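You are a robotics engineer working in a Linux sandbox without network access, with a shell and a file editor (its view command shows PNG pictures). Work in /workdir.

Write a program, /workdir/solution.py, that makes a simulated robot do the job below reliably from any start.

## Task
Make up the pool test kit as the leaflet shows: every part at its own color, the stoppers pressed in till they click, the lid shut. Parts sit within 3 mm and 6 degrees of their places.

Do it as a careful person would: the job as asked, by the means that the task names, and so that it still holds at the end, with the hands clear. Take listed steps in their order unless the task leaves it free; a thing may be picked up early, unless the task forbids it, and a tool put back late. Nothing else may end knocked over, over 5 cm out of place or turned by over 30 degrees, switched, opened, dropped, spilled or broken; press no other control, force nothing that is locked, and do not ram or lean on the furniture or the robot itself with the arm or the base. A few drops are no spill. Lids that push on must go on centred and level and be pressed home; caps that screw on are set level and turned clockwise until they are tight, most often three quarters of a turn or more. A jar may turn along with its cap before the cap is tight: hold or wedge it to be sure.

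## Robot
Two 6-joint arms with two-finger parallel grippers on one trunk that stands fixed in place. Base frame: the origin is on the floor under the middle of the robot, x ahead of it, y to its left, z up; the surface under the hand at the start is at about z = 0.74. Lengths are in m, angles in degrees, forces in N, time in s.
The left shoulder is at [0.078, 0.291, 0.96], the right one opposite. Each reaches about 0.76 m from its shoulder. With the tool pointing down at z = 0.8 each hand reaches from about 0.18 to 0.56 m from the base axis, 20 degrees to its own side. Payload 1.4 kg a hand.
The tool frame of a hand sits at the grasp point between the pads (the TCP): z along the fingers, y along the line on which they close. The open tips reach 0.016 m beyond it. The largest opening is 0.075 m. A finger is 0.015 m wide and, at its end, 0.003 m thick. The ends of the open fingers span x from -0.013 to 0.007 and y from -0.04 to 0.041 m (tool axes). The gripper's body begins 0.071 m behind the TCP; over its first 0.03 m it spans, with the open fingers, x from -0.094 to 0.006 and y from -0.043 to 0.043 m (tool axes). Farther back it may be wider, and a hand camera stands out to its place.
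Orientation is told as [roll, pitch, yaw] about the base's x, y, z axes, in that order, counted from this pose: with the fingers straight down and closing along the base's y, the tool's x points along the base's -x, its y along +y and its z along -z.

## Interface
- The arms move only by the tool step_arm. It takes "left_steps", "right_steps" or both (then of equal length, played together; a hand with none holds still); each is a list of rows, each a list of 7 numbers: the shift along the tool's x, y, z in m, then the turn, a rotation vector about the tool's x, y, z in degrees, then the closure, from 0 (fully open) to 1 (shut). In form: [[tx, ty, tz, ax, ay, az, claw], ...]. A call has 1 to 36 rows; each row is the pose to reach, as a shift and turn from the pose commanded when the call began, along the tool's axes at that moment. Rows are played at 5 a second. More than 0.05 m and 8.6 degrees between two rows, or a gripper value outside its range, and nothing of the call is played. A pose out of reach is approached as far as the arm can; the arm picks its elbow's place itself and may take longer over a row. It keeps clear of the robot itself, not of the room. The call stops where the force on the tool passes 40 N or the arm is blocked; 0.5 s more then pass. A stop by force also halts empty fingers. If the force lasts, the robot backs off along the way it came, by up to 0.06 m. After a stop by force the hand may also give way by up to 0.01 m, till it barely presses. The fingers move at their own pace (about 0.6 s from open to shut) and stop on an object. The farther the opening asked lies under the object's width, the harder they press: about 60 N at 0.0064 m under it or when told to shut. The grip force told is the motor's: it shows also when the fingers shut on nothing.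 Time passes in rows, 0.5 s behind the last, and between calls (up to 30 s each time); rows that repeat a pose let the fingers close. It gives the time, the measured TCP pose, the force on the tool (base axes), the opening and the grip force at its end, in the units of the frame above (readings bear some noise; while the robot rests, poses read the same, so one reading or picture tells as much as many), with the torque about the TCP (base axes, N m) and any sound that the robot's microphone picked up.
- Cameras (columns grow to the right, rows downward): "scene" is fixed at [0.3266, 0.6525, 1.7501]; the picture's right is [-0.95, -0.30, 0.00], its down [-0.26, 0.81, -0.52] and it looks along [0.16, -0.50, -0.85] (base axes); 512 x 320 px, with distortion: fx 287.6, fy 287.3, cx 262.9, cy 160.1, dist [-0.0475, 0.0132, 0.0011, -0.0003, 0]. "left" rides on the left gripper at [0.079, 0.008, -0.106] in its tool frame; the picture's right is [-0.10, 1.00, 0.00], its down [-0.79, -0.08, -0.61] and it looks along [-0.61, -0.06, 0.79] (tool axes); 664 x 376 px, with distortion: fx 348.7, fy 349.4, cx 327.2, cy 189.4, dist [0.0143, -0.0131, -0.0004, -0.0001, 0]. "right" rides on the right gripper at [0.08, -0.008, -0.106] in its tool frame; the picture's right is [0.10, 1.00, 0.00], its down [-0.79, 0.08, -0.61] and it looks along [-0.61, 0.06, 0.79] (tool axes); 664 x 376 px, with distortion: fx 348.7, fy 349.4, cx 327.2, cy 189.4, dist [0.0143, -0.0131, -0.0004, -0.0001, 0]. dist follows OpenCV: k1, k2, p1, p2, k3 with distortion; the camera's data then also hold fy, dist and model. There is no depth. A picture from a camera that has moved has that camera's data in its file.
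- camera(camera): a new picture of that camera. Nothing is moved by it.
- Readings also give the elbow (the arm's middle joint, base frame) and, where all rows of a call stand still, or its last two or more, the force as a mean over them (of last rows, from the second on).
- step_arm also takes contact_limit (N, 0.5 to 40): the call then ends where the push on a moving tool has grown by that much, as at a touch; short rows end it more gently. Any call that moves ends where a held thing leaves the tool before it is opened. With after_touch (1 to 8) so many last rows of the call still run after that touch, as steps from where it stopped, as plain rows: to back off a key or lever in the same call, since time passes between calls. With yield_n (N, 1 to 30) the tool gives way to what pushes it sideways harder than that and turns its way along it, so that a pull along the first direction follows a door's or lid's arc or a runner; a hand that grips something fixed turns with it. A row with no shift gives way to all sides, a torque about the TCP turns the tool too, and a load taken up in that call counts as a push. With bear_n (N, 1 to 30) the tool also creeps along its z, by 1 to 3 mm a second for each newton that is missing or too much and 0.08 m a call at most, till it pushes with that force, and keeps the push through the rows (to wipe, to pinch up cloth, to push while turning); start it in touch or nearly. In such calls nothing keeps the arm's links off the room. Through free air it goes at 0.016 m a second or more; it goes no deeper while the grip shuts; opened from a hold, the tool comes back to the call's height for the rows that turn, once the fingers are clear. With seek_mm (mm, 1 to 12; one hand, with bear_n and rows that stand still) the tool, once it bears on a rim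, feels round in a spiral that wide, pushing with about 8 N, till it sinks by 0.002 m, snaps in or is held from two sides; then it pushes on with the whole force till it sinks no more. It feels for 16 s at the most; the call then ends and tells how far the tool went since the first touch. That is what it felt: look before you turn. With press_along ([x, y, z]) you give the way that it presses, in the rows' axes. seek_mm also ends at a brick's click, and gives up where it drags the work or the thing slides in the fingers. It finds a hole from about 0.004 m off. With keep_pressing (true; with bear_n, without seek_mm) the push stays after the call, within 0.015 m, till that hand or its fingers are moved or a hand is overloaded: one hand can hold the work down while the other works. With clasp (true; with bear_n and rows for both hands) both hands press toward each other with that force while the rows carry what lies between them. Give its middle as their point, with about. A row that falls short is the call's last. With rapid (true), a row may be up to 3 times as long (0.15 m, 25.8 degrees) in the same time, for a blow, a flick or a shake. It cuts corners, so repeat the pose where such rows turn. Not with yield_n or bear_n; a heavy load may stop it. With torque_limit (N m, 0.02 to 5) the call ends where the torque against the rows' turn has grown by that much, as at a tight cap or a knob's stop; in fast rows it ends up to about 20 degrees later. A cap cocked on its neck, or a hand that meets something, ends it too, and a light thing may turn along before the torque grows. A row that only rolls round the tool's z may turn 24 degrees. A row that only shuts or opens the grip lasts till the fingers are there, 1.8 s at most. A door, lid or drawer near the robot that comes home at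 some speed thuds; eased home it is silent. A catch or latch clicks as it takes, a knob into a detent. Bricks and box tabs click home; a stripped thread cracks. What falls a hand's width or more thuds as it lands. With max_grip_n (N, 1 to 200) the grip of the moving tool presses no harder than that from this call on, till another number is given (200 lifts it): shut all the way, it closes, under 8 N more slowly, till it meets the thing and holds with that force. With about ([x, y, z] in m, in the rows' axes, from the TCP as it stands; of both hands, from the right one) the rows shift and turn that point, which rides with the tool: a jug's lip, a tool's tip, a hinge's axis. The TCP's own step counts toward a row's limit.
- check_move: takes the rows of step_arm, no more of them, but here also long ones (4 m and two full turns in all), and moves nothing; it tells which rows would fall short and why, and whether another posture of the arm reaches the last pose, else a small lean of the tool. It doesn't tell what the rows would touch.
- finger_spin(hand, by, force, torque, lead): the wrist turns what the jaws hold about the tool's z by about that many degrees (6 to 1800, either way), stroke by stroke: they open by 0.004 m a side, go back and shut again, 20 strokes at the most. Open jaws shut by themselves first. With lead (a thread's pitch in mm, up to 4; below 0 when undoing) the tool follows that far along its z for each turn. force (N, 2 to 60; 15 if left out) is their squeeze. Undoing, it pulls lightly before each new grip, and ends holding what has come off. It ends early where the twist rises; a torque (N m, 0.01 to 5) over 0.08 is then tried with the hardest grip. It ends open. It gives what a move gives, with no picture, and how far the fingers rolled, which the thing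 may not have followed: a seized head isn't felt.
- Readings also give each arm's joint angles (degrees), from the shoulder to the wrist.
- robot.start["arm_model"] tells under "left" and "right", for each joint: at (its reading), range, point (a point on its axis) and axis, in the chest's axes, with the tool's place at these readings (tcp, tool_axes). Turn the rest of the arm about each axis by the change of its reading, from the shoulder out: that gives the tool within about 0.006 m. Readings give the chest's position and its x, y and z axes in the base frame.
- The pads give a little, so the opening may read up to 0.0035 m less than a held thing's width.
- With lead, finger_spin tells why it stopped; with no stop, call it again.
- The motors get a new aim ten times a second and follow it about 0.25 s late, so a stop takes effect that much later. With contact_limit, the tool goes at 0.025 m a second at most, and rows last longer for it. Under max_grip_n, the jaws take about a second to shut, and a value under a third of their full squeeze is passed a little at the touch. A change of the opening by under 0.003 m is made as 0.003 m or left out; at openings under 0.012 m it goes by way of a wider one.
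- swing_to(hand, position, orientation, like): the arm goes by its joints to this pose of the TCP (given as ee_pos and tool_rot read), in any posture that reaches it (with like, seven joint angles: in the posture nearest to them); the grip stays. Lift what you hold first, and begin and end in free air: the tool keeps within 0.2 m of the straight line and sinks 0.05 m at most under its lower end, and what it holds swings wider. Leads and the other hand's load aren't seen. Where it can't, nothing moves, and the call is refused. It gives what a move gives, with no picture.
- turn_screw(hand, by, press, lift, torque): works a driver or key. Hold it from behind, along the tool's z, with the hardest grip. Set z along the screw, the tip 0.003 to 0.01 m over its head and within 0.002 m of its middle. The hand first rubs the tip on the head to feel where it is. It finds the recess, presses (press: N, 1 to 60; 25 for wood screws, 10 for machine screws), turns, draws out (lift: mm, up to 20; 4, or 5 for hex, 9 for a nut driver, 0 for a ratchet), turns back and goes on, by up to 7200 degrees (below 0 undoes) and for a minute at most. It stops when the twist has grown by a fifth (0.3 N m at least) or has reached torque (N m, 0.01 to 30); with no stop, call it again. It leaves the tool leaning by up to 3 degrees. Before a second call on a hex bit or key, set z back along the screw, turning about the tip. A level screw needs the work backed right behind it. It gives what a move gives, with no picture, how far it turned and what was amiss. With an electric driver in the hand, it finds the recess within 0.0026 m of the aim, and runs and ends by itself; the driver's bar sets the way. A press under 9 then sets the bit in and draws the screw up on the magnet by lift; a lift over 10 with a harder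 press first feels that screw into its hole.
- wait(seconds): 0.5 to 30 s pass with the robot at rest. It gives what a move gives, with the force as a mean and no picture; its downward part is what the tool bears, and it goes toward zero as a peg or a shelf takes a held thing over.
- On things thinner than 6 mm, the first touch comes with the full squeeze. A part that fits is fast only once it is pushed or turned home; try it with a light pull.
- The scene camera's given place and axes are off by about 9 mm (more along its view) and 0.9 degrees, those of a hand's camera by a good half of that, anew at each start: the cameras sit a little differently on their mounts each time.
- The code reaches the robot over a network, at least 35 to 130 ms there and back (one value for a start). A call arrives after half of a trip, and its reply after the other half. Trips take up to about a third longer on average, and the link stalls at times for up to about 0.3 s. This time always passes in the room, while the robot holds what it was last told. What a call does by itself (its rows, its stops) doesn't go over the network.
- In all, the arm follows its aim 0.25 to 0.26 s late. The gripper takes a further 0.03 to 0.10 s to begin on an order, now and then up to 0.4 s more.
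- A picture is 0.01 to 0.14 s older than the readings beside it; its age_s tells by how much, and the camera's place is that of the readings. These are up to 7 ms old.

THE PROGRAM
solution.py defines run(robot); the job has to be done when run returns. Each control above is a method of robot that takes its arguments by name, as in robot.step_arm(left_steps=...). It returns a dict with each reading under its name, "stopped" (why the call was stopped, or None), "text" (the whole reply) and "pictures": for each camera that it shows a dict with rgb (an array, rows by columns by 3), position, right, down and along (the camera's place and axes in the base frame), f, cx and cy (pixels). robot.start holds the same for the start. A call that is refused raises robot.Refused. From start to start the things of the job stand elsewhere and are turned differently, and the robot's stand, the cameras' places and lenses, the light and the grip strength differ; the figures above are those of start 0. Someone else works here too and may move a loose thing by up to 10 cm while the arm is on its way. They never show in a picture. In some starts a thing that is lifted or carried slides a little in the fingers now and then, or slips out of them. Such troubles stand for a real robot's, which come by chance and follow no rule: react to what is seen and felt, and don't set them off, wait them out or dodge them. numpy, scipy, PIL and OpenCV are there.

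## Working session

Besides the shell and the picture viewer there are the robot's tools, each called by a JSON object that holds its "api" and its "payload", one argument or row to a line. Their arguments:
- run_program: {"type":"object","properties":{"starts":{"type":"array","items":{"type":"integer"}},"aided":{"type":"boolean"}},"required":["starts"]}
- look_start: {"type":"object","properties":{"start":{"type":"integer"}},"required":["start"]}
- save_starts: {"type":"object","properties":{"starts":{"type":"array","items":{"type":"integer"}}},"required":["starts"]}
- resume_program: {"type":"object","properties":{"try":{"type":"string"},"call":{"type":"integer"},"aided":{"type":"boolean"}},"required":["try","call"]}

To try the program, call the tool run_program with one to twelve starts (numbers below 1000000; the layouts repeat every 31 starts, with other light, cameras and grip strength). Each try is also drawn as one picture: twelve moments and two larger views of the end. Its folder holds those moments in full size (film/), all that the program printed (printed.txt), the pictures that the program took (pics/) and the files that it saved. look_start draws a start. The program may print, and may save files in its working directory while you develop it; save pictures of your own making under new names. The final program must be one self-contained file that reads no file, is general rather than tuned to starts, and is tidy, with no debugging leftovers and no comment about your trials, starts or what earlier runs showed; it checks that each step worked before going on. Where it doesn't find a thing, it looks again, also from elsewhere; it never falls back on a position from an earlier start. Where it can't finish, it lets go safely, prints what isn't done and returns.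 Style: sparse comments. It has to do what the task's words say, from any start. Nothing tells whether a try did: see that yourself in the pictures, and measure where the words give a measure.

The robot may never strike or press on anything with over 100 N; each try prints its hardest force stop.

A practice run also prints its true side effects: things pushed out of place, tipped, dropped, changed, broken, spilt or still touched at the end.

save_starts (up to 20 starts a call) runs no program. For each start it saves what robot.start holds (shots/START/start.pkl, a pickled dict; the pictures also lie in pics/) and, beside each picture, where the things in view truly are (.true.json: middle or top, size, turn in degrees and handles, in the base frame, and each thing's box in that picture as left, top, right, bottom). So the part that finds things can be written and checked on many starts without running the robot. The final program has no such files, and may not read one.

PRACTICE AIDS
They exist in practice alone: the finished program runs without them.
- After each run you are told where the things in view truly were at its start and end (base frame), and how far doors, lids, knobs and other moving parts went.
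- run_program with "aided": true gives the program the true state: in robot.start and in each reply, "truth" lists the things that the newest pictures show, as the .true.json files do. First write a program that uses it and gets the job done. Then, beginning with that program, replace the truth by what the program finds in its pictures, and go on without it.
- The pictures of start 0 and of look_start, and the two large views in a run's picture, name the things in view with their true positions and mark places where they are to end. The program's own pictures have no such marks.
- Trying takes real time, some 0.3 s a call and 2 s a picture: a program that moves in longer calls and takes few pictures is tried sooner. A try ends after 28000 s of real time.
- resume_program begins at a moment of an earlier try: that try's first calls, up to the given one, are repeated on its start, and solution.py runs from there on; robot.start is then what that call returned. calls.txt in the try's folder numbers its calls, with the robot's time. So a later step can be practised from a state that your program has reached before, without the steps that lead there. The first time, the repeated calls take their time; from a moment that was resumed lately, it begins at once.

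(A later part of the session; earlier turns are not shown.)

{"api": "run_program", "payload": {
  "starts": [73,104,135,197,228,259],
  "aided": true
}}

```text
start 73: the program ran to its end; ended at 896 s after 517 calls; force stops 0; side effects: none; picture: runs/071_start73/film.png
truly, at the start (base frame, m): green reagent bottle middle [0.35, 0.158, 0.782], turned 76.0 degrees; red reagent bottle middle [0.541, 0.34, 0.782], turned 119.0 degrees; purple reagent bottle middle [0.335, 0.305, 0.782], turned 144.0 degrees; yellow reagent bottle middle [0.572, 0.167, 0.782], turned -25.0 degrees; black reagent bottle middle [0.469, 0.216, 0.782], turned -177.0 degrees; blue reagent bottle middle [0.627, 0.12, 0.782], turned -160.0 degrees; pink reagent bottle middle [0.429, 0.148, 0.782], turned 139.0 degrees; orange reagent bottle middle [0.567, 0.234, 0.782], turned 29.0 degrees; large brown reagent bottle middle [0.501, -0.453, 0.788], turned -92.0 degrees; large white reagent bottle middle [0.647, -0.396, 0.788], turned 88.0 degrees; twin comparator block middle [0.334, -0.297, 0.78], turned 86.0 degrees; red color slide middle [0.674, -0.272, 0.79], turned -106.0 degrees; sample tube middle [0.341, -0.099, 0.778], turned -46.0 degrees; stirrer middle [0.662, -0.32, 0.792], turned -106.0 degrees; red stopper middle [0.411, -0.258, 0.751], turned -30.0 degrees; yellow stopper middle [0.366, -0.155, 0.751], turned -120.0 degrees
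truly, at the end (base frame, m): green reagent bottle middle [0.35, 0.158, 0.782], turned 76.0 degrees; red reagent bottle middle [0.541, 0.34, 0.782], turned 119.0 degrees; purple reagent bottle middle [0.493, -0.096, 0.786], turned 66.0 degrees; yellow reagent bottle middle [0.572, 0.167, 0.782], turned -25.0 degrees; black reagent bottle middle [0.469, 0.216, 0.782], turned -177.0 degrees; blue reagent bottle middle [0.627, 0.12, 0.782], turned -160.0 degrees; pink reagent bottle middle [0.429, 0.148, 0.782], turned 139.0 degrees; orange reagent bottle middle [0.567, 0.234, 0.782], turned 29.0 degrees; large brown reagent bottle middle [0.542, -0.142, 0.792], turned -112.0 degrees; large white reagent bottle middle [0.542, -0.192, 0.792], turned 149.0 degrees; twin comparator block middle [0.438, -0.075, 0.784], turned -90.0 degrees; red color slide middle [0.437, -0.06, 0.796], turned -90.0 degrees; yellow color slide middle [0.437, -0.089, 0.796], turned -90.0 degrees; sample tube middle [0.491, -0.14, 0.782], turned -64.0 degrees; stirrer middle [0.491, -0.19, 0.79], turned -83.0 degrees; red stopper middle [0.438, -0.035, 0.827], turned -40.0 degrees
stirrer: it sits askew.
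yellow slide: the right arm was stopped: stopped in row 10 (right hand): the held thing left the tool; the commanded pose is now the measured one.
The kit is made up and its lid is shut.

start 104: the program ran to its end; ended at 1257 s after 663 calls; force stops 0; side effects: none; picture: runs/071_start104/film.png
truly, at the start (base frame, m): green reagent bottle middle [0.35, 0.158, 0.782], turned 76.0 degrees; red reagent bottle middle [0.541, 0.34, 0.782], turned 119.0 degrees; purple reagent bottle middle [0.335, 0.305, 0.782], turned 144.0 degrees; yellow reagent bottle middle [0.572, 0.167, 0.782], turned -25.0 degrees; black reagent bottle middle [0.469, 0.216, 0.782], turned -177.0 degrees; blue reagent bottle middle [0.627, 0.12, 0.782], turned -160.0 degrees; pink reagent bottle middle [0.429, 0.148, 0.782], turned 139.0 degrees; orange reagent bottle middle [0.567, 0.234, 0.782], turned 29.0 degrees; large brown reagent bottle middle [0.501, -0.453, 0.788], turned -92.0 degrees; large white reagent bottle middle [0.647, -0.396, 0.788], turned 88.0 degrees; twin comparator block middle [0.334, -0.297, 0.78], turned 86.0 degrees; red color slide middle [0.674, -0.272, 0.79], turned -106.0 degrees; yellow color slide middle [0.687, -0.223, 0.79], turned -106.0 degrees; sample tube middle [0.341, -0.099, 0.778], turned -46.0 degrees; stirrer middle [0.662, -0.32, 0.792], turned -106.0 degrees; red stopper middle [0.411, -0.258, 0.751], turned -30.0 degrees
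truly, at the end (base frame, m): green reagent bottle middle [0.35, 0.158, 0.782], turned 76.0 degrees; red reagent bottle middle [0.541, 0.34, 0.782], turned 119.0 degrees; purple reagent bottle middle [0.493, -0.095, 0.786], turned 65.0 degrees; yellow reagent bottle middle [0.572, 0.167, 0.782], turned -25.0 degrees; black reagent bottle middle [0.469, 0.216, 0.782], turned -177.0 degrees; blue reagent bottle middle [0.627, 0.12, 0.782], turned -160.0 degrees; pink reagent bottle middle [0.429, 0.148, 0.782], turned 139.0 degrees; orange reagent bottle middle [0.567, 0.234, 0.782], turned 29.0 degrees; large brown reagent bottle middle [0.542, -0.14, 0.792], turned -112.0 degrees; large white reagent bottle middle [0.542, -0.191, 0.792], turned 152.0 degrees; twin comparator block middle [0.438, -0.074, 0.784], turned -90.0 degrees; red color slide middle [0.333, -0.372, 0.742], turned 49.0 degrees; yellow color slide middle [0.438, -0.088, 0.796], turned -91.0 degrees; sample tube middle [0.491, -0.14, 0.782], turned -67.0 degrees; stirrer middle [0.491, -0.19, 0.79], turned -83.0 degrees; red stopper middle [0.411, -0.258, 0.751], turned -30.0 degrees
yellow slide: the right arm was stopped: stopped in row 6 (right hand): the held thing left the tool; the commanded pose is now the measured one.
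red slide: it did not go in.
red slide: the part is not in the fingers.
red slide: the fingers missed it.
red slide: the fingers missed it.
red slide: no grip brings it to its place.
red slide: no grip brings it to its place.
Stopped: the red slide could not be put in its place. Not done: yellow, black, orange, red, blue, green, pink, red slide, yellow stopper, red stopper, shutting the lid.

start 135: the program ran to its end; ended at 952 s after 481 calls; force stops 0; side effects: tk slide yellow on the floor; picture: runs/071_start135/film.png
truly, at the start (base frame, m): green reagent bottle middle [0.35, 0.158, 0.782], turned 76.0 degrees; red reagent bottle middle [0.541, 0.34, 0.782], turned 119.0 degrees; purple reagent bottle middle [0.335, 0.305, 0.782], turned 144.0 degrees; yellow reagent bottle middle [0.572, 0.167, 0.782], turned -25.0 degrees; black reagent bottle middle [0.469, 0.216, 0.782], turned -177.0 degrees; blue reagent bottle middle [0.627, 0.12, 0.782], turned -160.0 degrees; pink reagent bottle middle [0.429, 0.148, 0.782], turned 139.0 degrees; orange reagent bottle middle [0.567, 0.234, 0.782], turned 29.0 degrees; large brown reagent bottle middle [0.501, -0.453, 0.788], turned -92.0 degrees; large white reagent bottle middle [0.647, -0.396, 0.788], turned 88.0 degrees; twin comparator block middle [0.334, -0.297, 0.78], turned 86.0 degrees; red color slide middle [0.674, -0.272, 0.79], turned -106.0 degrees; yellow color slide middle [0.687, -0.223, 0.79], turned -106.0 degrees; sample tube middle [0.341, -0.099, 0.778], turned -46.0 degrees; stirrer middle [0.662, -0.32, 0.792], turned -106.0 degrees; red stopper middle [0.411, -0.258, 0.751], turned -30.0 degrees
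truly, at the end (base frame, m): green reagent bottle middle [0.35, 0.158, 0.782], turned 76.0 degrees; red reagent bottle middle [0.541, 0.34, 0.782], turned 119.0 degrees; purple reagent bottle middle [0.486, -0.095, 0.786], turned 65.0 degrees; yellow reagent bottle middle [0.572, 0.167, 0.782], turned -25.0 degrees; black reagent bottle middle [0.469, 0.216, 0.782], turned -177.0 degrees; blue reagent bottle middle [0.627, 0.12, 0.782], turned -160.0 degrees; pink reagent bottle middle [0.429, 0.148, 0.782], turned 139.0 degrees; orange reagent bottle middle [0.567, 0.234, 0.782], turned 29.0 degrees; large brown reagent bottle middle [0.536, -0.14, 0.792], turned -111.0 degrees; large white reagent bottle middle [0.536, -0.191, 0.792], turned 139.0 degrees; twin comparator block middle [0.431, -0.076, 0.784], turned -90.0 degrees; red color slide middle [0.637, -0.333, 0.79], turned -106.0 degrees; sample tube middle [0.484, -0.14, 0.782], turned -66.0 degrees; stirrer middle [0.485, -0.191, 0.79], turned -83.0 degrees; red stopper middle [0.411, -0.258, 0.751], turned -30.0 degrees; yellow stopper middle [0.366, -0.155, 0.751], turned -120.0 degrees
yellow slide: out of the right arm's reach.
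yellow slide: the part is not in the fingers.
Stopped: the yellow slide was not found. Not done: yellow, black, orange, red, blue, green, pink, yellow slide, red slide, yellow stopper, red stopper, shutting the lid.

start 197: the program ran to its end; ended at 974 s after 546 calls; force stops 0; side effects: none; picture: runs/071_start197/film.png
truly, at the start (base frame, m): green reagent bottle middle [0.35, 0.158, 0.782], turned 76.0 degrees; red reagent bottle middle [0.541, 0.34, 0.782], turned 119.0 degrees; purple reagent bottle middle [0.335, 0.305, 0.782], turned 144.0 degrees; yellow reagent bottle middle [0.572, 0.167, 0.782], turned -25.0 degrees; black reagent bottle middle [0.469, 0.216, 0.782], turned -177.0 degrees; blue reagent bottle middle [0.627, 0.12, 0.782], turned -160.0 degrees; pink reagent bottle middle [0.429, 0.148, 0.782], turned 139.0 degrees; orange reagent bottle middle [0.567, 0.234, 0.782], turned 29.0 degrees; large brown reagent bottle middle [0.501, -0.453, 0.788], turned -92.0 degrees; large white reagent bottle middle [0.647, -0.396, 0.788], turned 88.0 degrees; twin comparator block middle [0.334, -0.297, 0.78], turned 86.0 degrees; red color slide middle [0.674, -0.272, 0.79], turned -106.0 degrees; yellow color slide middle [0.687, -0.223, 0.79], turned -106.0 degrees; sample tube middle [0.341, -0.099, 0.778], turned -46.0 degrees; stirrer middle [0.662, -0.32, 0.792], turned -106.0 degrees; red stopper middle [0.411, -0.258, 0.751], turned -30.0 degrees
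truly, at the end (base frame, m): green reagent bottle middle [0.35, 0.158, 0.782], turned 76.0 degrees; red reagent bottle middle [0.541, 0.34, 0.782], turned 119.0 degrees; purple reagent bottle middle [0.49, -0.095, 0.786], turned 65.0 degrees; yellow reagent bottle middle [0.572, 0.167, 0.782], turned -25.0 degrees; black reagent bottle middle [0.469, 0.216, 0.782], turned -177.0 degrees; blue reagent bottle middle [0.627, 0.12, 0.782], turned -160.0 degrees; pink reagent bottle middle [0.429, 0.148, 0.782], turned 139.0 degrees; orange reagent bottle middle [0.567, 0.234, 0.782], turned 29.0 degrees; large brown reagent bottle middle [0.54, -0.139, 0.792], turned -112.0 degrees; large white reagent bottle middle [0.54, -0.191, 0.792], turned 149.0 degrees; twin comparator block middle [0.435, -0.074, 0.784], turned -90.0 degrees; red color slide middle [0.434, -0.06, 0.796], turned -90.0 degrees; yellow color slide middle [0.435, -0.089, 0.796], turned -90.0 degrees; sample tube middle [0.488, -0.139, 0.782], turned -66.0 degrees; stirrer middle [0.488, -0.189, 0.79], turned -83.0 degrees; red stopper middle [0.434, -0.034, 0.827], turned -10.0 degrees
yellow slide: the fingers missed it.
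The kit is made up and its lid is shut.

start 228: the program ran to its end; ended at 1119 s after 543 calls; force stops 0; side effects: tk slide yellow on the floor; picture: runs/071_start228/film.png
truly, at the start (base frame, m): green reagent bottle middle [0.35, 0.158, 0.782], turned 76.0 degrees; red reagent bottle middle [0.541, 0.34, 0.782], turned 119.0 degrees; purple reagent bottle middle [0.335, 0.305, 0.782], turned 144.0 degrees; yellow reagent bottle middle [0.572, 0.167, 0.782], turned -25.0 degrees; black reagent bottle middle [0.469, 0.216, 0.782], turned -177.0 degrees; blue reagent bottle middle [0.627, 0.12, 0.782], turned -160.0 degrees; pink reagent bottle middle [0.429, 0.148, 0.782], turned 139.0 degrees; orange reagent bottle middle [0.567, 0.234, 0.782], turned 29.0 degrees; large brown reagent bottle middle [0.501, -0.453, 0.788], turned -92.0 degrees; large white reagent bottle middle [0.647, -0.396, 0.788], turned 88.0 degrees; twin comparator block middle [0.334, -0.297, 0.78], turned 86.0 degrees; red color slide middle [0.674, -0.272, 0.79], turned -106.0 degrees; yellow color slide middle [0.687, -0.223, 0.79], turned -106.0 degrees; sample tube middle [0.341, -0.099, 0.778], turned -46.0 degrees; stirrer middle [0.662, -0.32, 0.792], turned -106.0 degrees; red stopper middle [0.411, -0.258, 0.751], turned -30.0 degrees
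truly, at the end (base frame, m): green reagent bottle middle [0.35, 0.158, 0.782], turned 76.0 degrees; red reagent bottle middle [0.541, 0.34, 0.782], turned 119.0 degrees; purple reagent bottle middle [0.49, -0.096, 0.786], turned 65.0 degrees; yellow reagent bottle middle [0.572, 0.167, 0.782], turned -25.0 degrees; black reagent bottle middle [0.469, 0.216, 0.782], turned -177.0 degrees; blue reagent bottle middle [0.627, 0.12, 0.782], turned -160.0 degrees; pink reagent bottle middle [0.429, 0.148, 0.782], turned 139.0 degrees; orange reagent bottle middle [0.567, 0.234, 0.782], turned 29.0 degrees; large brown reagent bottle middle [0.538, -0.141, 0.792], turned -112.0 degrees; large white reagent bottle middle [0.54, -0.192, 0.792], turned 148.0 degrees; twin comparator block middle [0.435, -0.075, 0.784], turned -90.0 degrees; red color slide middle [0.673, -0.271, 0.79], turned -106.0 degrees; sample tube middle [0.488, -0.141, 0.782], turned -67.0 degrees; stirrer middle [0.488, -0.19, 0.79], turned -81.0 degrees; red stopper middle [0.411, -0.258, 0.751], turned -30.0 degrees; yellow stopper middle [0.366, -0.155, 0.751], turned -120.0 degrees
truly, parts that move: test kit lid turns from 0 (shut) to 110 (open) degrees: 110 at the start, 23.8 to 110 on the way, 23.8 at the end
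yellow slide: the part is not in the fingers.
Stopped: the yellow slide was not found. Not done: yellow, black, orange, red, blue, green, pink, yellow slide, red slide, yellow stopper, red stopper, shutting the lid.

start 259: the program ran to its end; ended at 810 s after 467 calls; force stops 0; side effects: none; picture: runs/071_start259/film.png
truly, at the start (base frame, m): green reagent bottle middle [0.35, 0.158, 0.782], turned 76.0 degrees; red reagent bottle middle [0.541, 0.34, 0.782], turned 119.0 degrees; purple reagent bottle middle [0.335, 0.305, 0.782], turned 144.0 degrees; yellow reagent bottle middle [0.572, 0.167, 0.782], turned -25.0 degrees; black reagent bottle middle [0.469, 0.216, 0.782], turned -177.0 degrees; blue reagent bottle middle [0.627, 0.12, 0.782], turned -160.0 degrees; pink reagent bottle middle [0.429, 0.148, 0.782], turned 139.0 degrees; orange reagent bottle middle [0.567, 0.234, 0.782], turned 29.0 degrees; large brown reagent bottle middle [0.501, -0.453, 0.788], turned -92.0 degrees; large white reagent bottle middle [0.647, -0.396, 0.788], turned 88.0 degrees; twin comparator block middle [0.334, -0.297, 0.78], turned 86.0 degrees; red color slide middle [0.674, -0.272, 0.79], turned -106.0 degrees; yellow color slide middle [0.687, -0.223, 0.79], turned -106.0 degrees; sample tube middle [0.341, -0.099, 0.778], turned -46.0 degrees; stirrer middle [0.662, -0.32, 0.792], turned -106.0 degrees; red stopper middle [0.411, -0.258, 0.751], turned -30.0 degrees
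truly, at the end (base frame, m): red reagent bottle middle [0.541, 0.34, 0.782], turned 119.0 degrees; purple reagent bottle middle [0.491, -0.096, 0.786], turned 65.0 degrees; yellow reagent bottle middle [0.572, 0.167, 0.782], turned -25.0 degrees; black reagent bottle middle [0.469, 0.216, 0.782], turned -177.0 degrees; blue reagent bottle middle [0.627, 0.12, 0.782], turned -160.0 degrees; pink reagent bottle middle [0.429, 0.148, 0.782], turned 139.0 degrees; orange reagent bottle middle [0.567, 0.234, 0.782], turned 29.0 degrees; large brown reagent bottle middle [0.542, -0.142, 0.792], turned -112.0 degrees; large white reagent bottle middle [0.542, -0.191, 0.792], turned 148.0 degrees; twin comparator block middle [0.437, -0.074, 0.784], turned -90.0 degrees; red color slide middle [0.437, -0.06, 0.796], turned -91.0 degrees; yellow color slide middle [0.438, -0.089, 0.796], turned -90.0 degrees; sample tube middle [0.49, -0.141, 0.782], turned -68.0 degrees; stirrer middle [0.491, -0.19, 0.79], turned -90.0 degrees; red stopper middle [0.437, -0.034, 0.827], turned -20.0 degrees; yellow stopper middle [0.437, -0.114, 0.827], turned -91.0 degrees
The kit is made up and its lid is shut.
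```

```bash
cd /workdir; sed -n 1,156p src/f_arm.py | grep -v "^$" | sed -n 1,150p; grep -h "^def shoulder" -A3 src/*.py; grep -h "^def yaw_of" -A3 src/*.py
```

```text
# ---------------------------------------------------------------- the arms
# The error model's terms and how large they may be: the stand's height and lean and the joints' sag,
# shared by both arms; then for each arm its joints' zeros, its camera's mount and its own mount.
SAG = rad([0.05, 0.07, 0.41, 0.95])
SHARED_SPREAD = np.r_[0.01, rad([1, 1, 0.03, 0.1, 0.15, 0.3])]
ARM_SPREAD = np.r_[[rad(2)] * 6, [0.006] * 3, [rad(0.6)] * 3, [0.001] * 3, [rad(0.1)] * 3]
JOINT_PLAY = rad([0.12, 0.04, 0.04, 0.05, 0.08, 0.08])
# How far each joint stays behind its command: always, and for each N m that gravity puts on it.
FRICTION, LOAD_FRICTION = rad([0.14, 0.07, 0.19, 0.14, 0.2, 0.18]), rad([0, 0.03, 0, 0.075, 0, 0])
STIFFNESS = np.array([80, 80, 80, 15, 15, 15])
CHANCE_MISS = sigmas(3, 0.6)
def in_steps(poses, stride, swing=rad(4)):
    """Short steps along the straight lines through the poses, with a rest at the end."""
    steps = []
    for start, end in zip(poses, poses[1:]):
        change = six_of(inv(start) @ end)
        count = int(max(np.linalg.norm(change[:3]) / stride, np.linalg.norm(change[3:]) / swing)) + 1
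        steps += [start @ step(change * (k + 1) / count) for k in range(count)]
    return steps + steps[-1:]
class Arm:
    def __init__(self, robot, name):
        self.robot, self.name = robot, name
        self.side = 1 if name == 'left' else -1
        self.read(robot.start)
        data = robot.start['pictures'][name]
        axes = Rotation.from_matrix(np.c_[data['right'], data['down'], data['along']]).as_matrix()
        self.given_lens = inv(forward(self.side, self.joints)[0]) @ pose(axes, data['position'])
        self.set_errors(np.zeros(len(SHARED_SPREAD)), np.zeros(len(ARM_SPREAD)))
        self.claw, self.aim = 1 - self.gap / WIDEST, self.reading()
        self.balance = np.ones(3, np.float32)
        self.load, self.weight, self.way_out, self.sounds = np.zeros((0, 4)), 0.0, [], ''
        self.shunned, self.case_seen = [], None
    def set_errors(self, shared, own):
        chest, mount = shift(z=0.96), shift(*shoulder(self.side))
        self.base = chest @ step([0, 0, *shared[:3], 0]) @ inv(chest) @ mount @ step(own[12:]) @ inv(mount)
        self.sag = np.r_[0, SAG + shared[3:], 0]
        self.zeros = own[:6]
        self.lens = self.given_lens @ step(own[6:12])
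    def read(self, reply):
        def value(key):
            return np.array(reply[f'{self.name}_{key}'], float)
        a = value('joint angles')
        told = rad([-self.side * a[0], a[1], a[3] - 90, a[4], self.side * (a[5] - 90), -self.side * a[6]])
        roll, pitch, yaw = rad(value('tool_rot'))
        solved = inverse(self.side, pose(tool_axes(yaw, -pitch, roll), value('ee_pos')))
        self.joints = (told + solved) / 2 if np.all(abs(solved - told) < rad(0.5)) else told
        self.gap, self.force, self.reply = float(value('finger_gap')), value('contact_force'), reply
    def true_joints(self, joints):
        return joints + self.zeros + self.sag * gravity_torques(self.side, joints)
    def tool(self, joints=None):
        """Where the tool truly is at these readings."""
        return self.base @ forward(self.side, self.true_joints(self.joints if joints is None else joints))[0]
    def joints_for(self, tool):
        joints = inverse(self.side, inv(self.base) @ tool) - self.zeros
        return joints - self.sag * gravity_torques(self.side, joints)
    def reading(self):
        return forward(self.side, self.joints)[0]
    def hand(self):
        return hand_spheres(round(max(self.gap, (1 - self.claw) * WIDEST), 3))
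    def spheres(self):
        return np.r_[self.hand(), self.load]
    def send(self, aims, **options):
        """Commands these poses, which are told as the readings are, one a row."""
        aims = in_steps([self.aim, *aims], 0.048, rad(8.3))[:-1]
        for first in range(0, len(aims), 36):
            rows = [six_of(inv(self.aim) @ aim) for aim in aims[first:first + 36]]
            rows = [[*map(float, row[:3]), *map(float, np.degrees(row[3:])), float(self.claw)] for row in rows]
            try:
                self.read(self.robot.step_arm(**{f'{self.name}_steps': rows}, **options))
            except self.robot.Refused as reason:
                self.aim = self.reading()
                raise Trouble(f'a move was refused: {reason}') from None
            self.sounds += str(self.reply.get('heard') or '')
            self.aim = aims[first + len(rows) - 1]
            short = any('out of reach' in key for key in self.reply)
            if self.reply['stopped'] or short and np.linalg.norm((self.aim - self.reading())[:3, 3]) > 0.006:
                self.aim = self.reading()
                self.shunned.append(self.tool())
                raise Trouble(f'the {self.name} arm was stopped: {self.reply["stopped"] or "out of reach"}')
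    def play(self, path, touching=False, **options):
        """Runs through joint readings, aiming ahead of them by what friction and the load will take."""
        path, leads = np.array(path), [0]
        bands = FRICTION + LOAD_FRICTION * abs(gravity_torques(self.side, path))
        for change, band in zip(np.diff([self.joints, *path], axis=0), bands):
            leads.append(np.clip(leads[-1] + 5 * change, -band, band))
        tools = forward(self.side, path)[0]
        levers = (forward(self.side, path[:, None] + 1e-5 * np.eye(6))[0][..., 2, 3] - tools[:, 2, 3:]) / 1e-5
        self.send(forward(self.side, path + leads[1:] + self.weight * levers / STIFFNESS)[0], **options)
        if len(path) > 3 and not touching:
            miss = six_of(inv(tools[-1]) @ self.reading())
            self.aim = self.aim @ step(0.25 * np.clip(miss, -CHANCE_MISS, CHANCE_MISS))
    def between(self, start, end, stride=0.04, swing=rad(7)):
        """Readings from start to end, the last steps shorter."""
        tools = forward(self.side, np.linspace(start, end, 9))[0]
        steps = [six_of(inv(a) @ b) for a, b in zip(tools, tools[1:])]
        count = 8 * max(max(np.linalg.norm(s[:3]) / stride, np.linalg.norm(s[3:]) / swing) for s in steps)
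        if count <= 1:
            return [end]
        weights = np.r_[0.5, np.ones(int(np.ceil(count - 1))), 0.5]
        return list(start + (np.cumsum(weights) / weights.sum())[:, None] * (end - start))
    def follow(self, waypoints, **options):
        path, last = [], self.joints
        for joints in waypoints:
            path += self.between(last, joints) + [joints]
            last = joints
        if path:
            self.play(path, **options)
    def glide(self, tools, stride=0.015, **options):
        """Goes through true tool poses in straight lines."""
        joints = self.joints_for(np.array(in_steps([self.tool(), *tools], stride)))
        if not np.isfinite(joints).all():
            raise Trouble(f'out of the {self.name} arm\'s reach')
        self.play(joints, **options)
    def miss(self, tool, point=np.zeros(3)):
        """How far this point of the tool is from where it should be."""
        return apply(tool, point) - apply(self.tool(), point)
    def settle(self, tool, tolerance, point=np.zeros(3), tries=3):
        """Corrects for what was left of the last move."""
        extra = np.zeros(3)
        for _ in range(tries):
            if np.linalg.norm(self.miss(tool, point) * [1, 1, 0.5]) > tolerance:
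                self.glide([shift(*extra) @ tool])
                extra += 0.6 * self.miss(tool, point)
    def ease(self):
        """Ends a push by aiming at where the tool is."""
        self.send(in_steps([self.aim, self.reading()], 0.015))
    def set_gap(self, gap, **options):
        self.claw = float(np.clip(1 - gap / WIDEST, 0, 1))
        self.send([self.aim] * 2, **options)
    def look(self):
        self.read(self.robot.wait(seconds=0.7))
        return Picture(self.robot.camera(camera=self.name)['pictures'][self.name], self)
def shoulder(side):
    return np.array([0.06, 0.3 * side, 0.96])


def yaw_of(matrix):
    return np.arctan2(matrix[1, 0], matrix[0, 0])
```

```bash
cd /workdir && ls && ls snap | tail -5 && wc -l src/*.py && cat src/k_job.py
```

```text
build.sh
dev
final.sh
pics
runs
shots
snap
solution.py
src
start0
tools
v
final_068.py
solution.py
src_051
src_054
src_065
   261 src/a_base.py
   177 src/b_vision.py
   136 src/c_case.py
   509 src/d_parts.py
   116 src/e_space.py
   218 src/f_arm.py
   163 src/g_survey.py
   164 src/h_plan.py
   225 src/i_job.py
   218 src/j_sight.py
   483 src/k_job.py
    24 src/l_run.py
  2694 total
# ---------------------------------------------------------------- the job

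# Where to dab a part down, in mm along and across the fingers' plane, until it finds its way in.
DABS = [(0, 0), (0, 0), (-1.7, 0), (1.7, 0), (0, 1.5), (0, -1.5),
        (-2.5, 1.7), (2.5, -1.7), (2.5, 1.7), (-2.5, -1.7), (-4, 0), (4, 0)]
MOST_FAILURES = 5
# A hand that leans more than this hardly sees the seat, and shoves the case along when it presses.
STEEP = rad(48)
BEHIND_LID = np.array([(x, y, 0.035) for x in np.linspace(0.15, 0.27, 5) for y in np.linspace(-0.16, 0.16, 9)])


def centred(part, grip, held):
    """The part's pose in the tool once the fingers have shut on it."""
    return step(six_of(unspun(part, held, inv(grip.tool)) @ grip.tool) * [1, 0, 1, 0, 1, 0]) @ inv(grip.tool)


def shifted(tool, shifts):
    return [shift(*offset) @ tool for offset in shifts]


def clicked(arm):
    return 'snap' in arm.sounds or 'click' in arm.sounds


class Job(Gauge):
    def __init__(self, robot):
        super().__init__(robot)
        self.grips = {part: grips_for(part, part.holds) for part in self.parts.values()}
        self.part, self.width, self.lid_way = None, None, []

    # ---- finding

    def find_parts(self):
        self.survey(SURVEYED, self.pictures)
        search = self.searcher(self.pictures[:])
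        things = [self.parts.get(name, self.rack) for name in SEARCH_ORDER]
        for thing in things:
            self.pin_down(thing, self.candidates(search, thing))
        for thing in things:
            if thing.lost:
                self.find_again(thing)

    def find_again(self, part):
        thing = self.rack if part in self.rack.members else part
        self.look_for(thing)
        for arm in self.arms:
            if thing.lost:
                self.look_behind_lid(arm, thing)
        if thing.lost:
            raise Stuck(f'the {thing.name} was not found')
        part.sought = True

    def look_behind_lid(self, arm, thing):
        """This hand looks at what the open lid hides, while the other holds it lowered."""
        points = apply(self.case, BEHIND_LID)
        with contextlib.suppress(Trouble):
            self.park(arm)
            self.lower_lid(self.other(arm), LID_ANGLES[:LOWERED_STEPS])
            pictures = self.survey(points, sharp=0.28, most=5)
            self.pin_down(thing, self.candidates(self.searcher(pictures, points.mean(0), 0.22), thing, True), pictures)
        self.recover()

    def find_case_again(self):
        arm, self.watcher = self.carrier or self.arms[0], None
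        self.back_off(arm)
        self.park(self.other(arm))
        plate = apply(self.case, PLATE * UP)
        joints, cameras = self.views(arm, plate, 0.28, 0.42, 2000)
        merit = unit(cameras[:, :3, 3] - plate)[:, 2] * unhidden(cameras[:, :3, 3], plate, self.screens())
        for goal in [arm.joints, *joints[np.argsort(-merit)[:30:5]]]:
            self.move(arm, goal)
            picture = self.look(arm)
            fit = find_case(picture) or self.find_filled_case(picture)
            if fit:
                self.set_case(fit.pose)
                return
        raise Stuck('the case was not found again')

    # ---- taking

    def back_off(self, arm):
        """Leaves by the way that the hand came."""
        way, arm.way_out = [tool for tool in arm.way_out if tool[2, 3] > arm.tool()[2, 3] + 0.004], []
        if way:
            arm.glide(way)

    def still_held(self):
        return self.carrier.gap > 0.0015 and -0.0055 < self.carrier.gap - self.width < 0.004

    def check_held(self):
        if not self.still_held():
            raise Trouble('the part is not in the fingers')

    def fetch(self, part):
        if lean_of(part.pose) > 0.5:
            self.grips[part] = grips_for(part, part.holds, fallen=True)
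        grips = self.grips[part]
        options = self.pick_reaches(part, grips)
        choice, _, _ = self.first_hop(part, grips, costs_of(options))
        arm, grip, reach = self.arms[choice // len(grips)], grips[choice % len(grips)], options[choice]
        debug(part.name, arm.name, 'tilt', np.degrees(np.arccos(-grip.tool[2, 2])), grip.width, 'lid', reach.lid_lowered, 'open', reach.opening)
        if reach.lid_lowered:
            self.park(arm)
            self.lower_lid(self.other(arm), LID_ANGLES[:LOWERED_STEPS])
        else:
            self.park(self.other(arm))
        arm.claw = 1 - reach.opening / WIDEST
        self.move(arm, arm.joints_for(shift(*reach.empty[-1]) @ reach.tool))
        tool = self.reach_for(arm, part, reach)
        self.held = centred(part, grip, inv(arm.tool()) @ tool @ inv(grip.tool))
        self.gripped = self.held, spread_at(FRESH, self.held)
        arm.set_gap(0, max_grip_n=part.squeeze)
        debug(' gap', arm.gap * 1e3, arm.force)
        self.carrier, self.width = arm, grip.width
        if not self.still_held():
            self.carrier = None
            arm.shunned.append(tool)
            arm.set_gap(reach.opening)
            raise Trouble('the fingers missed it')
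        self.rack.members.pop(part, None)
        body, part.sunk = part.spheres(), False
        arm.load, arm.weight = np.c_[apply(self.held, body[:, :3]), body[:, 3]], part.weight
        arm.way_out = shifted(tool, reach.laden)
        self.back_off(arm)

    def tool_for(self, part, seen, reach):
        """The planned grip on the part as it is seen, unless that calls for a new plan."""
        change = six_of(inv(part.pose) @ seen)
        if np.linalg.norm(change[:3]) > 0.014 or np.linalg.norm(change[3:]) > rad(12):
            self.note(part, seen)
            raise Trouble('it was not as it had been seen')
        return seen @ inv(part.pose) @ reach.tool

    def reach_for(self, arm, part, reach):
        """Brings the open fingers round the part by sight; gives the tool's pose for the grip."""
        screens = self.things(part, part.host) + wall_solids(self.case) + self.screens() + self.socket(part) * part.sunk
        sure, part.sought = part.sought or part.sunk, False
        seen, fit = self.sight(arm.look(), part, part.pose, screens)
        if fit.share + part.faint < 0.45 or fit.hits < 10:
            if not sure:
                part.lost = True
                raise Trouble('it was not where it had been')
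            seen = part.pose
        tool = self.tool_for(part, seen, reach)
        part.lost, arm.way_out = True, shifted(tool, reach.empty)
        arm.glide(arm.way_out[-2::-1])
        arm.settle(tool, 0.002)
        seen, fit = self.sight_any_way_up(arm.look(), part, seen, screens)
        if fit.share < 0.15 and fit.tried > 12 and not sure:
            raise Trouble('it was not between the fingers')
        if fit.share > 0.55 and fit.hits > 12:
            tool = self.tool_for(part, seen, reach)
            arm.settle(tool, 0.0025)
        if lean_of(seen) > 1 and part.half[1] < 0.008:
            arm.glide([shift(z=-0.004) @ tool], touching=True)
        return tool

    # ---- placing

    def let_go(self, part, reach):
        arm = self.carrier
        arm.ease()
        part.pose, part.lost = arm.tool() @ self.held, False
        self.carrier, arm.load, arm.weight = None, np.zeros((0, 4)), 0.0
        arm.way_out = shifted(arm.tool(), reach.empty)
        arm.set_gap(reach.opening)
        self.back_off(arm)

    def approach(self, arm, reach):
        self.park(self.other(arm))
        way = shifted(reach.tool, reach.laden)
        self.move(arm, arm.joints_for(way[-1]))
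        arm.way_out = way

    def deliver(self, part, watched):
        arm = self.carrier
        picture = arm.look()
        self.check_held()
        watched |= self.measure_held(picture, part)
        if self.lid_holder:
            tool = arm.tool()
            self.move(arm, tucked(arm, rad(25) * arm.side, 0.34, max(tool[2, 3], 0.92), lean_of(-tool)))
            self.raise_lid()
        grips = [Grip(inv(self.held), self.width), *self.grips[part]]
        entry = np.full(len(self.arms) * len(grips), np.inf)
        entry[self.arms.index(arm) * len(grips)] = 0
        _, reach, at_seat = self.first_hop(part, grips, entry)
        self.approach(arm, reach)
        if at_seat:
            self.insert(arm, part, reach, watched)
        else:
            self.set_down(arm, part, reach)

    def set_down(self, arm, part, reach):
        goal = reach.tool @ self.held
        arm.glide(arm.way_out[-2:0:-1] + [shift(z=0.012) @ reach.tool])
        self.measure_held(arm.look(), part)
        self.check_held()
        arm.glide([shift(z=z) @ goal @ inv(self.held) for z in (0.004, -0.007)], 0.005, touching=True)
        debug(' set', arm.miss(goal @ inv(self.held)) * 1e3)
        self.let_go(part, reach)
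        part.pose = shift(*(part.pose - goal)[:2, 3]) @ goal

    def aim_at(self, arm, part, goal):
        """The tool's pose, by sight, that brings the held part to `goal`, a pose in its seat."""
        picture = arm.look()
        self.check_held()
        self.measure_held(picture, part)
        if not self.sight_case(picture, part.solids(picture.tool @ self.held) + self.things(part)):
            self.find_case_again()
            raise Trouble('the case was not where it had been')
        if self.watcher:
            self.measure_from_side(part)
            self.measure_held(picture, part)
        tool = self.sight_seat(picture, part, picture.tool @ self.held) @ goal @ inv(self.held)
        debug(' rel', six_of(inv(tool @ self.held) @ picture.tool @ self.held) * 1e3)
        return tool

    def dab(self, arm, tool, rim):
        """Sets the part down lightly at and round its mouth; gives the tool's pose with which it went in, or None.

        A part that sinks far from the mouth has gone down beside it.
        """
        across = unit(tool[:3, 1] * [1, 1, 0])
        lag = np.zeros(3)
        for a, b in DABS:
            offset = (a * np.cross(UP, across) + b * across) * MM
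            aim = shift(*offset + lag) @ tool
            arm.play(arm.joints_for(np.array([shift(z=rim + z * MM) @ aim for z in (5, 5, 2, -2, -6, -10, -10)])), True)
            landed = -arm.miss(tool, self.held[:3, 3])
            debug(' dab', (a, b), (landed - rim * UP) * 1e3, arm.force)
            self.check_held()
            if landed[2] < rim - min(0.005, 0.55 * rim):
                return aim if np.linalg.norm(landed[:2]) < 0.0065 else None
            lag += 0.25 * (offset - landed) * [1, 1, 0]
        return None

    def press_till_click(self, arm, tool):
        """Pushes ever harder, but not on a stopper that rides on its rim, nor on one that gives way."""
        start = arm.tool()
        for depth in np.arange(0.02, 0.12, 0.008):
            riding = arm.force[2] > 11 and arm.miss(tool)[2] < -0.003
            if clicked(arm) or arm.force[2] > 28 or riding or np.linalg.norm(arm.miss(start)) > 0.008:
                break
            arm.send(in_steps([arm.aim, forward(arm.side, arm.joints_for(shift(z=-depth) @ tool))[0]], 0.008))
            debug(' press', depth, arm.miss(tool) * 1e3, arm.force, arm.sounds)

    def insert(self, arm, part, reach, watched):
        goal, rim = inv(self.seat_of(part)) @ reach.tool @ self.held, part.depth - reach.drop
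        arm.glide([tool for tool in arm.way_out[-2::-1] if tool[2, 3] > reach.tool[2, 3] + rim + 0.02]
                  + [shift(z=rim + 0.02) @ reach.tool])
        arm.sounds, steep = '', lean_of(-reach.tool) > STEEP
        tools = shifted(reach.tool, [(0, 0, 0), reach.laden[-1], reach.empty[-1]])
        _, across, ahead = reach.tool[:3, :3].T
        for attempt in range(2):
            if (watched or attempt) and not self.watcher:
                if steep:
                    self.post_watcher(arm, part, tools, [ahead * [1, 1, -1]])
                    self.aim_at(arm, part, goal)
                self.post_watcher(arm, part, tools, [across, -across])
            arm.glide([shift(z=rim + 0.006) @ self.aim_at(arm, part, goal)], 0.007)
            tool = self.dab(arm, self.aim_at(arm, part, goal), rim)
            if tool is not None:
                arm.glide([shift(z=-0.007 * (not reach.drop)) @ tool], 0.006, touching=True)
                debug(' down', arm.miss(tool) * 1e3, arm.force)
                if part.clicks and not steep:
                    self.watcher = None
                    self.park(self.other(arm))
                    self.press_till_click(arm, tool)
                if clicked(arm) or arm.miss(tool)[2] > (-0.002 if part.clicks else -0.007):
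                    break
            arm.ease()
            arm.glide([shift(z=reach.tool[2, 3] + rim + 0.02 - arm.tool()[2, 3]) @ arm.tool()])
        else:
            arm.shunned.append(reach.tool)
            self.find_case_again()
            raise Trouble('it did not go in')
        self.check_held()
        self.let_go(part, reach)
        part.pose, part.sunk = self.seat_of(part), True
        self.check_seated(arm, part)

    def check_seated(self, arm, part):
        for pressed in (False, True):
            if part.clicks and clicked(arm):
                break
            offset = None if part.clicks else self.seating(arm, part)
            if offset is None:
                self.find_case_again()
                offset = self.inspect(part)
            if offset is None:
                part.lost = True
                raise Trouble('it is not seen in its place')
            if part.askew(offset) or offset[2, 3] > 0.8 * part.depth + 0.002:
                part.pose = self.seat_of(part) @ offset
                raise Trouble('it sits askew')
            if pressed and part.clicks:
                part.pose = self.seat_of(part) @ offset
                raise Trouble('it did not click')
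            if pressed or offset[2, 3] < 0.004 and not part.clicks:
                break
            arm = self.press_home(part, offset[2, 3])
        part.placed = True

    def press_home(self, part, height):
        """Presses with the shut fingertips on the top of a part that stands this much too high."""
        top = (0, 0, part.height + FINGER_TIP - PAD[2])
        grips = grips_for(part, [(yaw, top, 0.0, 0) for yaw in ((0,) if part.round else (0, 90, 180, 270))])
        options = [(grip.cost + reach.cost, arm, reach) for arm in self.arms for grip, reach in zip(grips, reaches(
            arm, part, part.pose, grips, self.surroundings(arm, part), self.socket(part), part.depth, False))]
        cost, arm, reach = min(options, key=lambda option: option[0])
        if not np.isfinite(cost):
            raise Trouble('it cannot be pressed home')
        self.watcher = None
        self.park(self.other(arm))
        arm.claw = 1.0
        self.move(arm, arm.joints_for(shift(*reach.empty[-1]) @ reach.tool))
        tool = inv(self.case) @ reach.tool
        self.sight_case(arm.look(), self.things())
        tool = arm.case_seen[0] @ tool
        over = shift(z=height + 0.008) @ tool
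        arm.way_out, arm.sounds = shifted(over, reach.empty), ''
        arm.glide([arm.way_out[-2], over])
        arm.settle(over, 0.0015)
        arm.glide([shift(z=-0.015) @ tool], 0.006, touching=True)
        if part.clicks:
            self.press_till_click(arm, shift(z=0.002) @ tool)
        arm.ease()
        self.back_off(arm)
        return arm

    def recover(self):
        """Brings the hands clear after a step has failed, and notes what has become of the part."""
        arm, part = self.carrier, self.part
        if arm:
            arm.read(arm.robot.wait(seconds=1))
            if not self.still_held():
                part.pose = standing(*apply(arm.tool() @ self.held, part.height / 2 * UP)[:2])
                self.carrier, arm.load, arm.weight = None, np.zeros((0, 4)), 0.0
        for arm in self.arms:
            self.back_off(arm)
        if self.lid_holder and not self.carrier:
            self.park(self.other(self.lid_holder))
            self.raise_lid()

    def install(self, part):
        for arm in self.arms:
            arm.shunned = []
        self.part, failures, with_this_grip = part, 0, 0
        for _ in range(24):
            self.watcher = None
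            try:
                if with_this_grip == 2:
                    with_this_grip = 0
                    self.put_down(part)
                    part.lost = True
                elif self.carrier:
                    self.deliver(part, part.snug or failures > 1)
                elif part.lost:
                    self.find_again(part)
                else:
                    self.fetch(part)
            except Trouble as trouble:
                print(f'{part.name}: {trouble}.')
                failures += 1
                with contextlib.suppress(Trouble):
                    self.recover()
                with_this_grip += 1
            with_this_grip *= bool(self.carrier)
            if self.lid == 0:
                raise Stuck('the lid fell shut')
            if part.placed or failures > MOST_FAILURES:
                break
        if not part.placed:
            raise Stuck(f'the {part.name} could not be put in its place')

    def keep_upright(self, part):
        """Sets a part in anew if two looks agree that later work has made it lean."""
        for _ in range(2):
            offset = self.inspect(part)
            if offset is None or not part.askew(offset):
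                return
        print(f'{part.name}: it has come to lean.')
        part.pose, part.placed = self.seat_of(part) @ offset, False
        self.install(part)

    def put_down(self, part):
        """Stands or lays the held part on a free spot, or else lowers it onto one as it is."""
        arm, grips = self.carrier, [Grip(inv(self.held), self.width)]
        for lying in (False, True)[not part.stands:]:
            for frame in [frame for stance in part.stances(30)[lying] for frame in self.free_places(part, stance, 9)]:
                reach, = self.table_reaches(arm, part, frame, grips, self.surroundings(arm, part))
                if np.isfinite(reach.cost):
                    with contextlib.suppress(Trouble):
                        self.approach(arm, reach)
                        return self.set_down(arm, part, reach)
        body = arm.spheres()
        for frame in self.free_places(part, pose((arm.tool() @ self.held)[:3, :3], 0.02 * UP), 9):
            tool = shift(z=0.15) @ frame @ inv(self.held)
            low = shift(z=TABLE + 0.002 - (apply(tool, body[:, :3])[:, 2] - body[:, 3]).min()) @ tool
            if np.isfinite(strain(arm.joints_for(np.array([tool, low])))).all():
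                self.move(arm, arm.joints_for(tool))
                arm.glide([low], 0.01)
                return self.let_go(part, Reach(opening=self.width + 0.02, empty=[0.08 * UP]))

    def withdraw(self):
        """Lets go of whatever the hands still hold and takes them clear."""
        if self.carrier:
            with contextlib.suppress(Trouble):
                self.put_down(self.part)
        if self.lid_holder:
            with contextlib.suppress(Trouble):
                self.raise_lid()
        for action, arm in itertools.product((self.back_off, self.park), self.arms):
            with contextlib.suppress(Trouble):
                action(arm)

    # ---- the lid

    def lower_lid(self, arm, angles):
        """Pinches the tab and leads the lid through these angles, as far as the arm can."""
        path, _ = self.way_for_lid(arm, angles)
        if len(path) <= LOWERED_STEPS / 2:
            raise Trouble('the tab is out of reach')
        arm.claw = 0.0
        way = [path[0] @ shift(z=-back) for back in (0, 0.03, 0.07)]
        self.move(arm, arm.joints_for(way[-1]))
        arm.way_out = way
        arm.glide(way[-2::-1])
        arm.settle(path[0], 0.002)
        arm.set_gap(0, max_grip_n=8)
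        debug(' tab', arm.gap, len(path))
        if abs(arm.gap - TAB_WIDTH) > 0.006:
            arm.set_gap(WIDEST)
            self.back_off(arm)
            self.find_case_again()
            raise Trouble('the fingers missed the tab')
        self.lid_holder, self.lid_way, self.lid, arm.way_out = arm, path, angles[len(path) - 1], []
        arm.glide(path[1:-2] + in_steps(path[-3:], 0.0015), 0.012, touching=True)
        debug(' led', arm.gap, arm.miss(path[-1]) * 1e3, arm.force, extras(arm.reply))
        if np.linalg.norm(arm.miss(path[-1])) > 0.03 or abs(arm.gap - TAB_WIDTH) > 0.006:
            self.raise_lid()
            if self.lid == LID_OPEN:
                self.find_case_again()
            raise Trouble('the lid did not follow the hand')

    def release_lid(self, angle, way_out):
        arm, self.lid_holder, self.lid = self.lid_holder, None, angle
        arm.ease()
        arm.set_gap(0.066)
        debug(' released', arm.sounds)
        with contextlib.suppress(Trouble):
            arm.glide([shift(*way_out) @ arm.tool()], 0.01)
        self.park(arm)

    def raise_lid(self):
        arm = self.lid_holder
        nearest = np.argmin([np.linalg.norm(arm.miss(tool)) for tool in self.lid_way])
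        arm.glide(self.lid_way[nearest::-1], 0.012, touching=True)
        debug(' raised', arm.gap, arm.miss(self.lid_way[0]) * 1e3, arm.force, extras(arm.reply))
        slipped = abs(arm.gap - TAB_WIDTH) > 0.006
        self.release_lid(LID_OPEN, -0.03 * arm.tool()[:3, 2])
        if slipped and not self.tab_shows(LID_OPEN):
            self.lid = 0.0

    def shut_lid(self):
        for _ in range(4):
            ways = [(*self.way_for_lid(arm, LID_ANGLES), arm) for arm in self.arms]
            _, _, arm = min(ways, key=lambda way: way[1] - len(way[0]))
            try:
                self.park(self.other(arm))
                arm.sounds = ''
                self.lower_lid(arm, LID_ANGLES)
                self.release_lid(0.0, 0.06 * UP)
            except Trouble as trouble:
                print(f'lid: {trouble}.')
                self.recover()
            if self.lid == 0 and (self.tab_shows(0.0) or not self.tab_shows(LID_OPEN) and self.tab_shows(0.0)):
                return
            self.lid = LID_OPEN
        raise Stuck('the lid is not seen shut')
```

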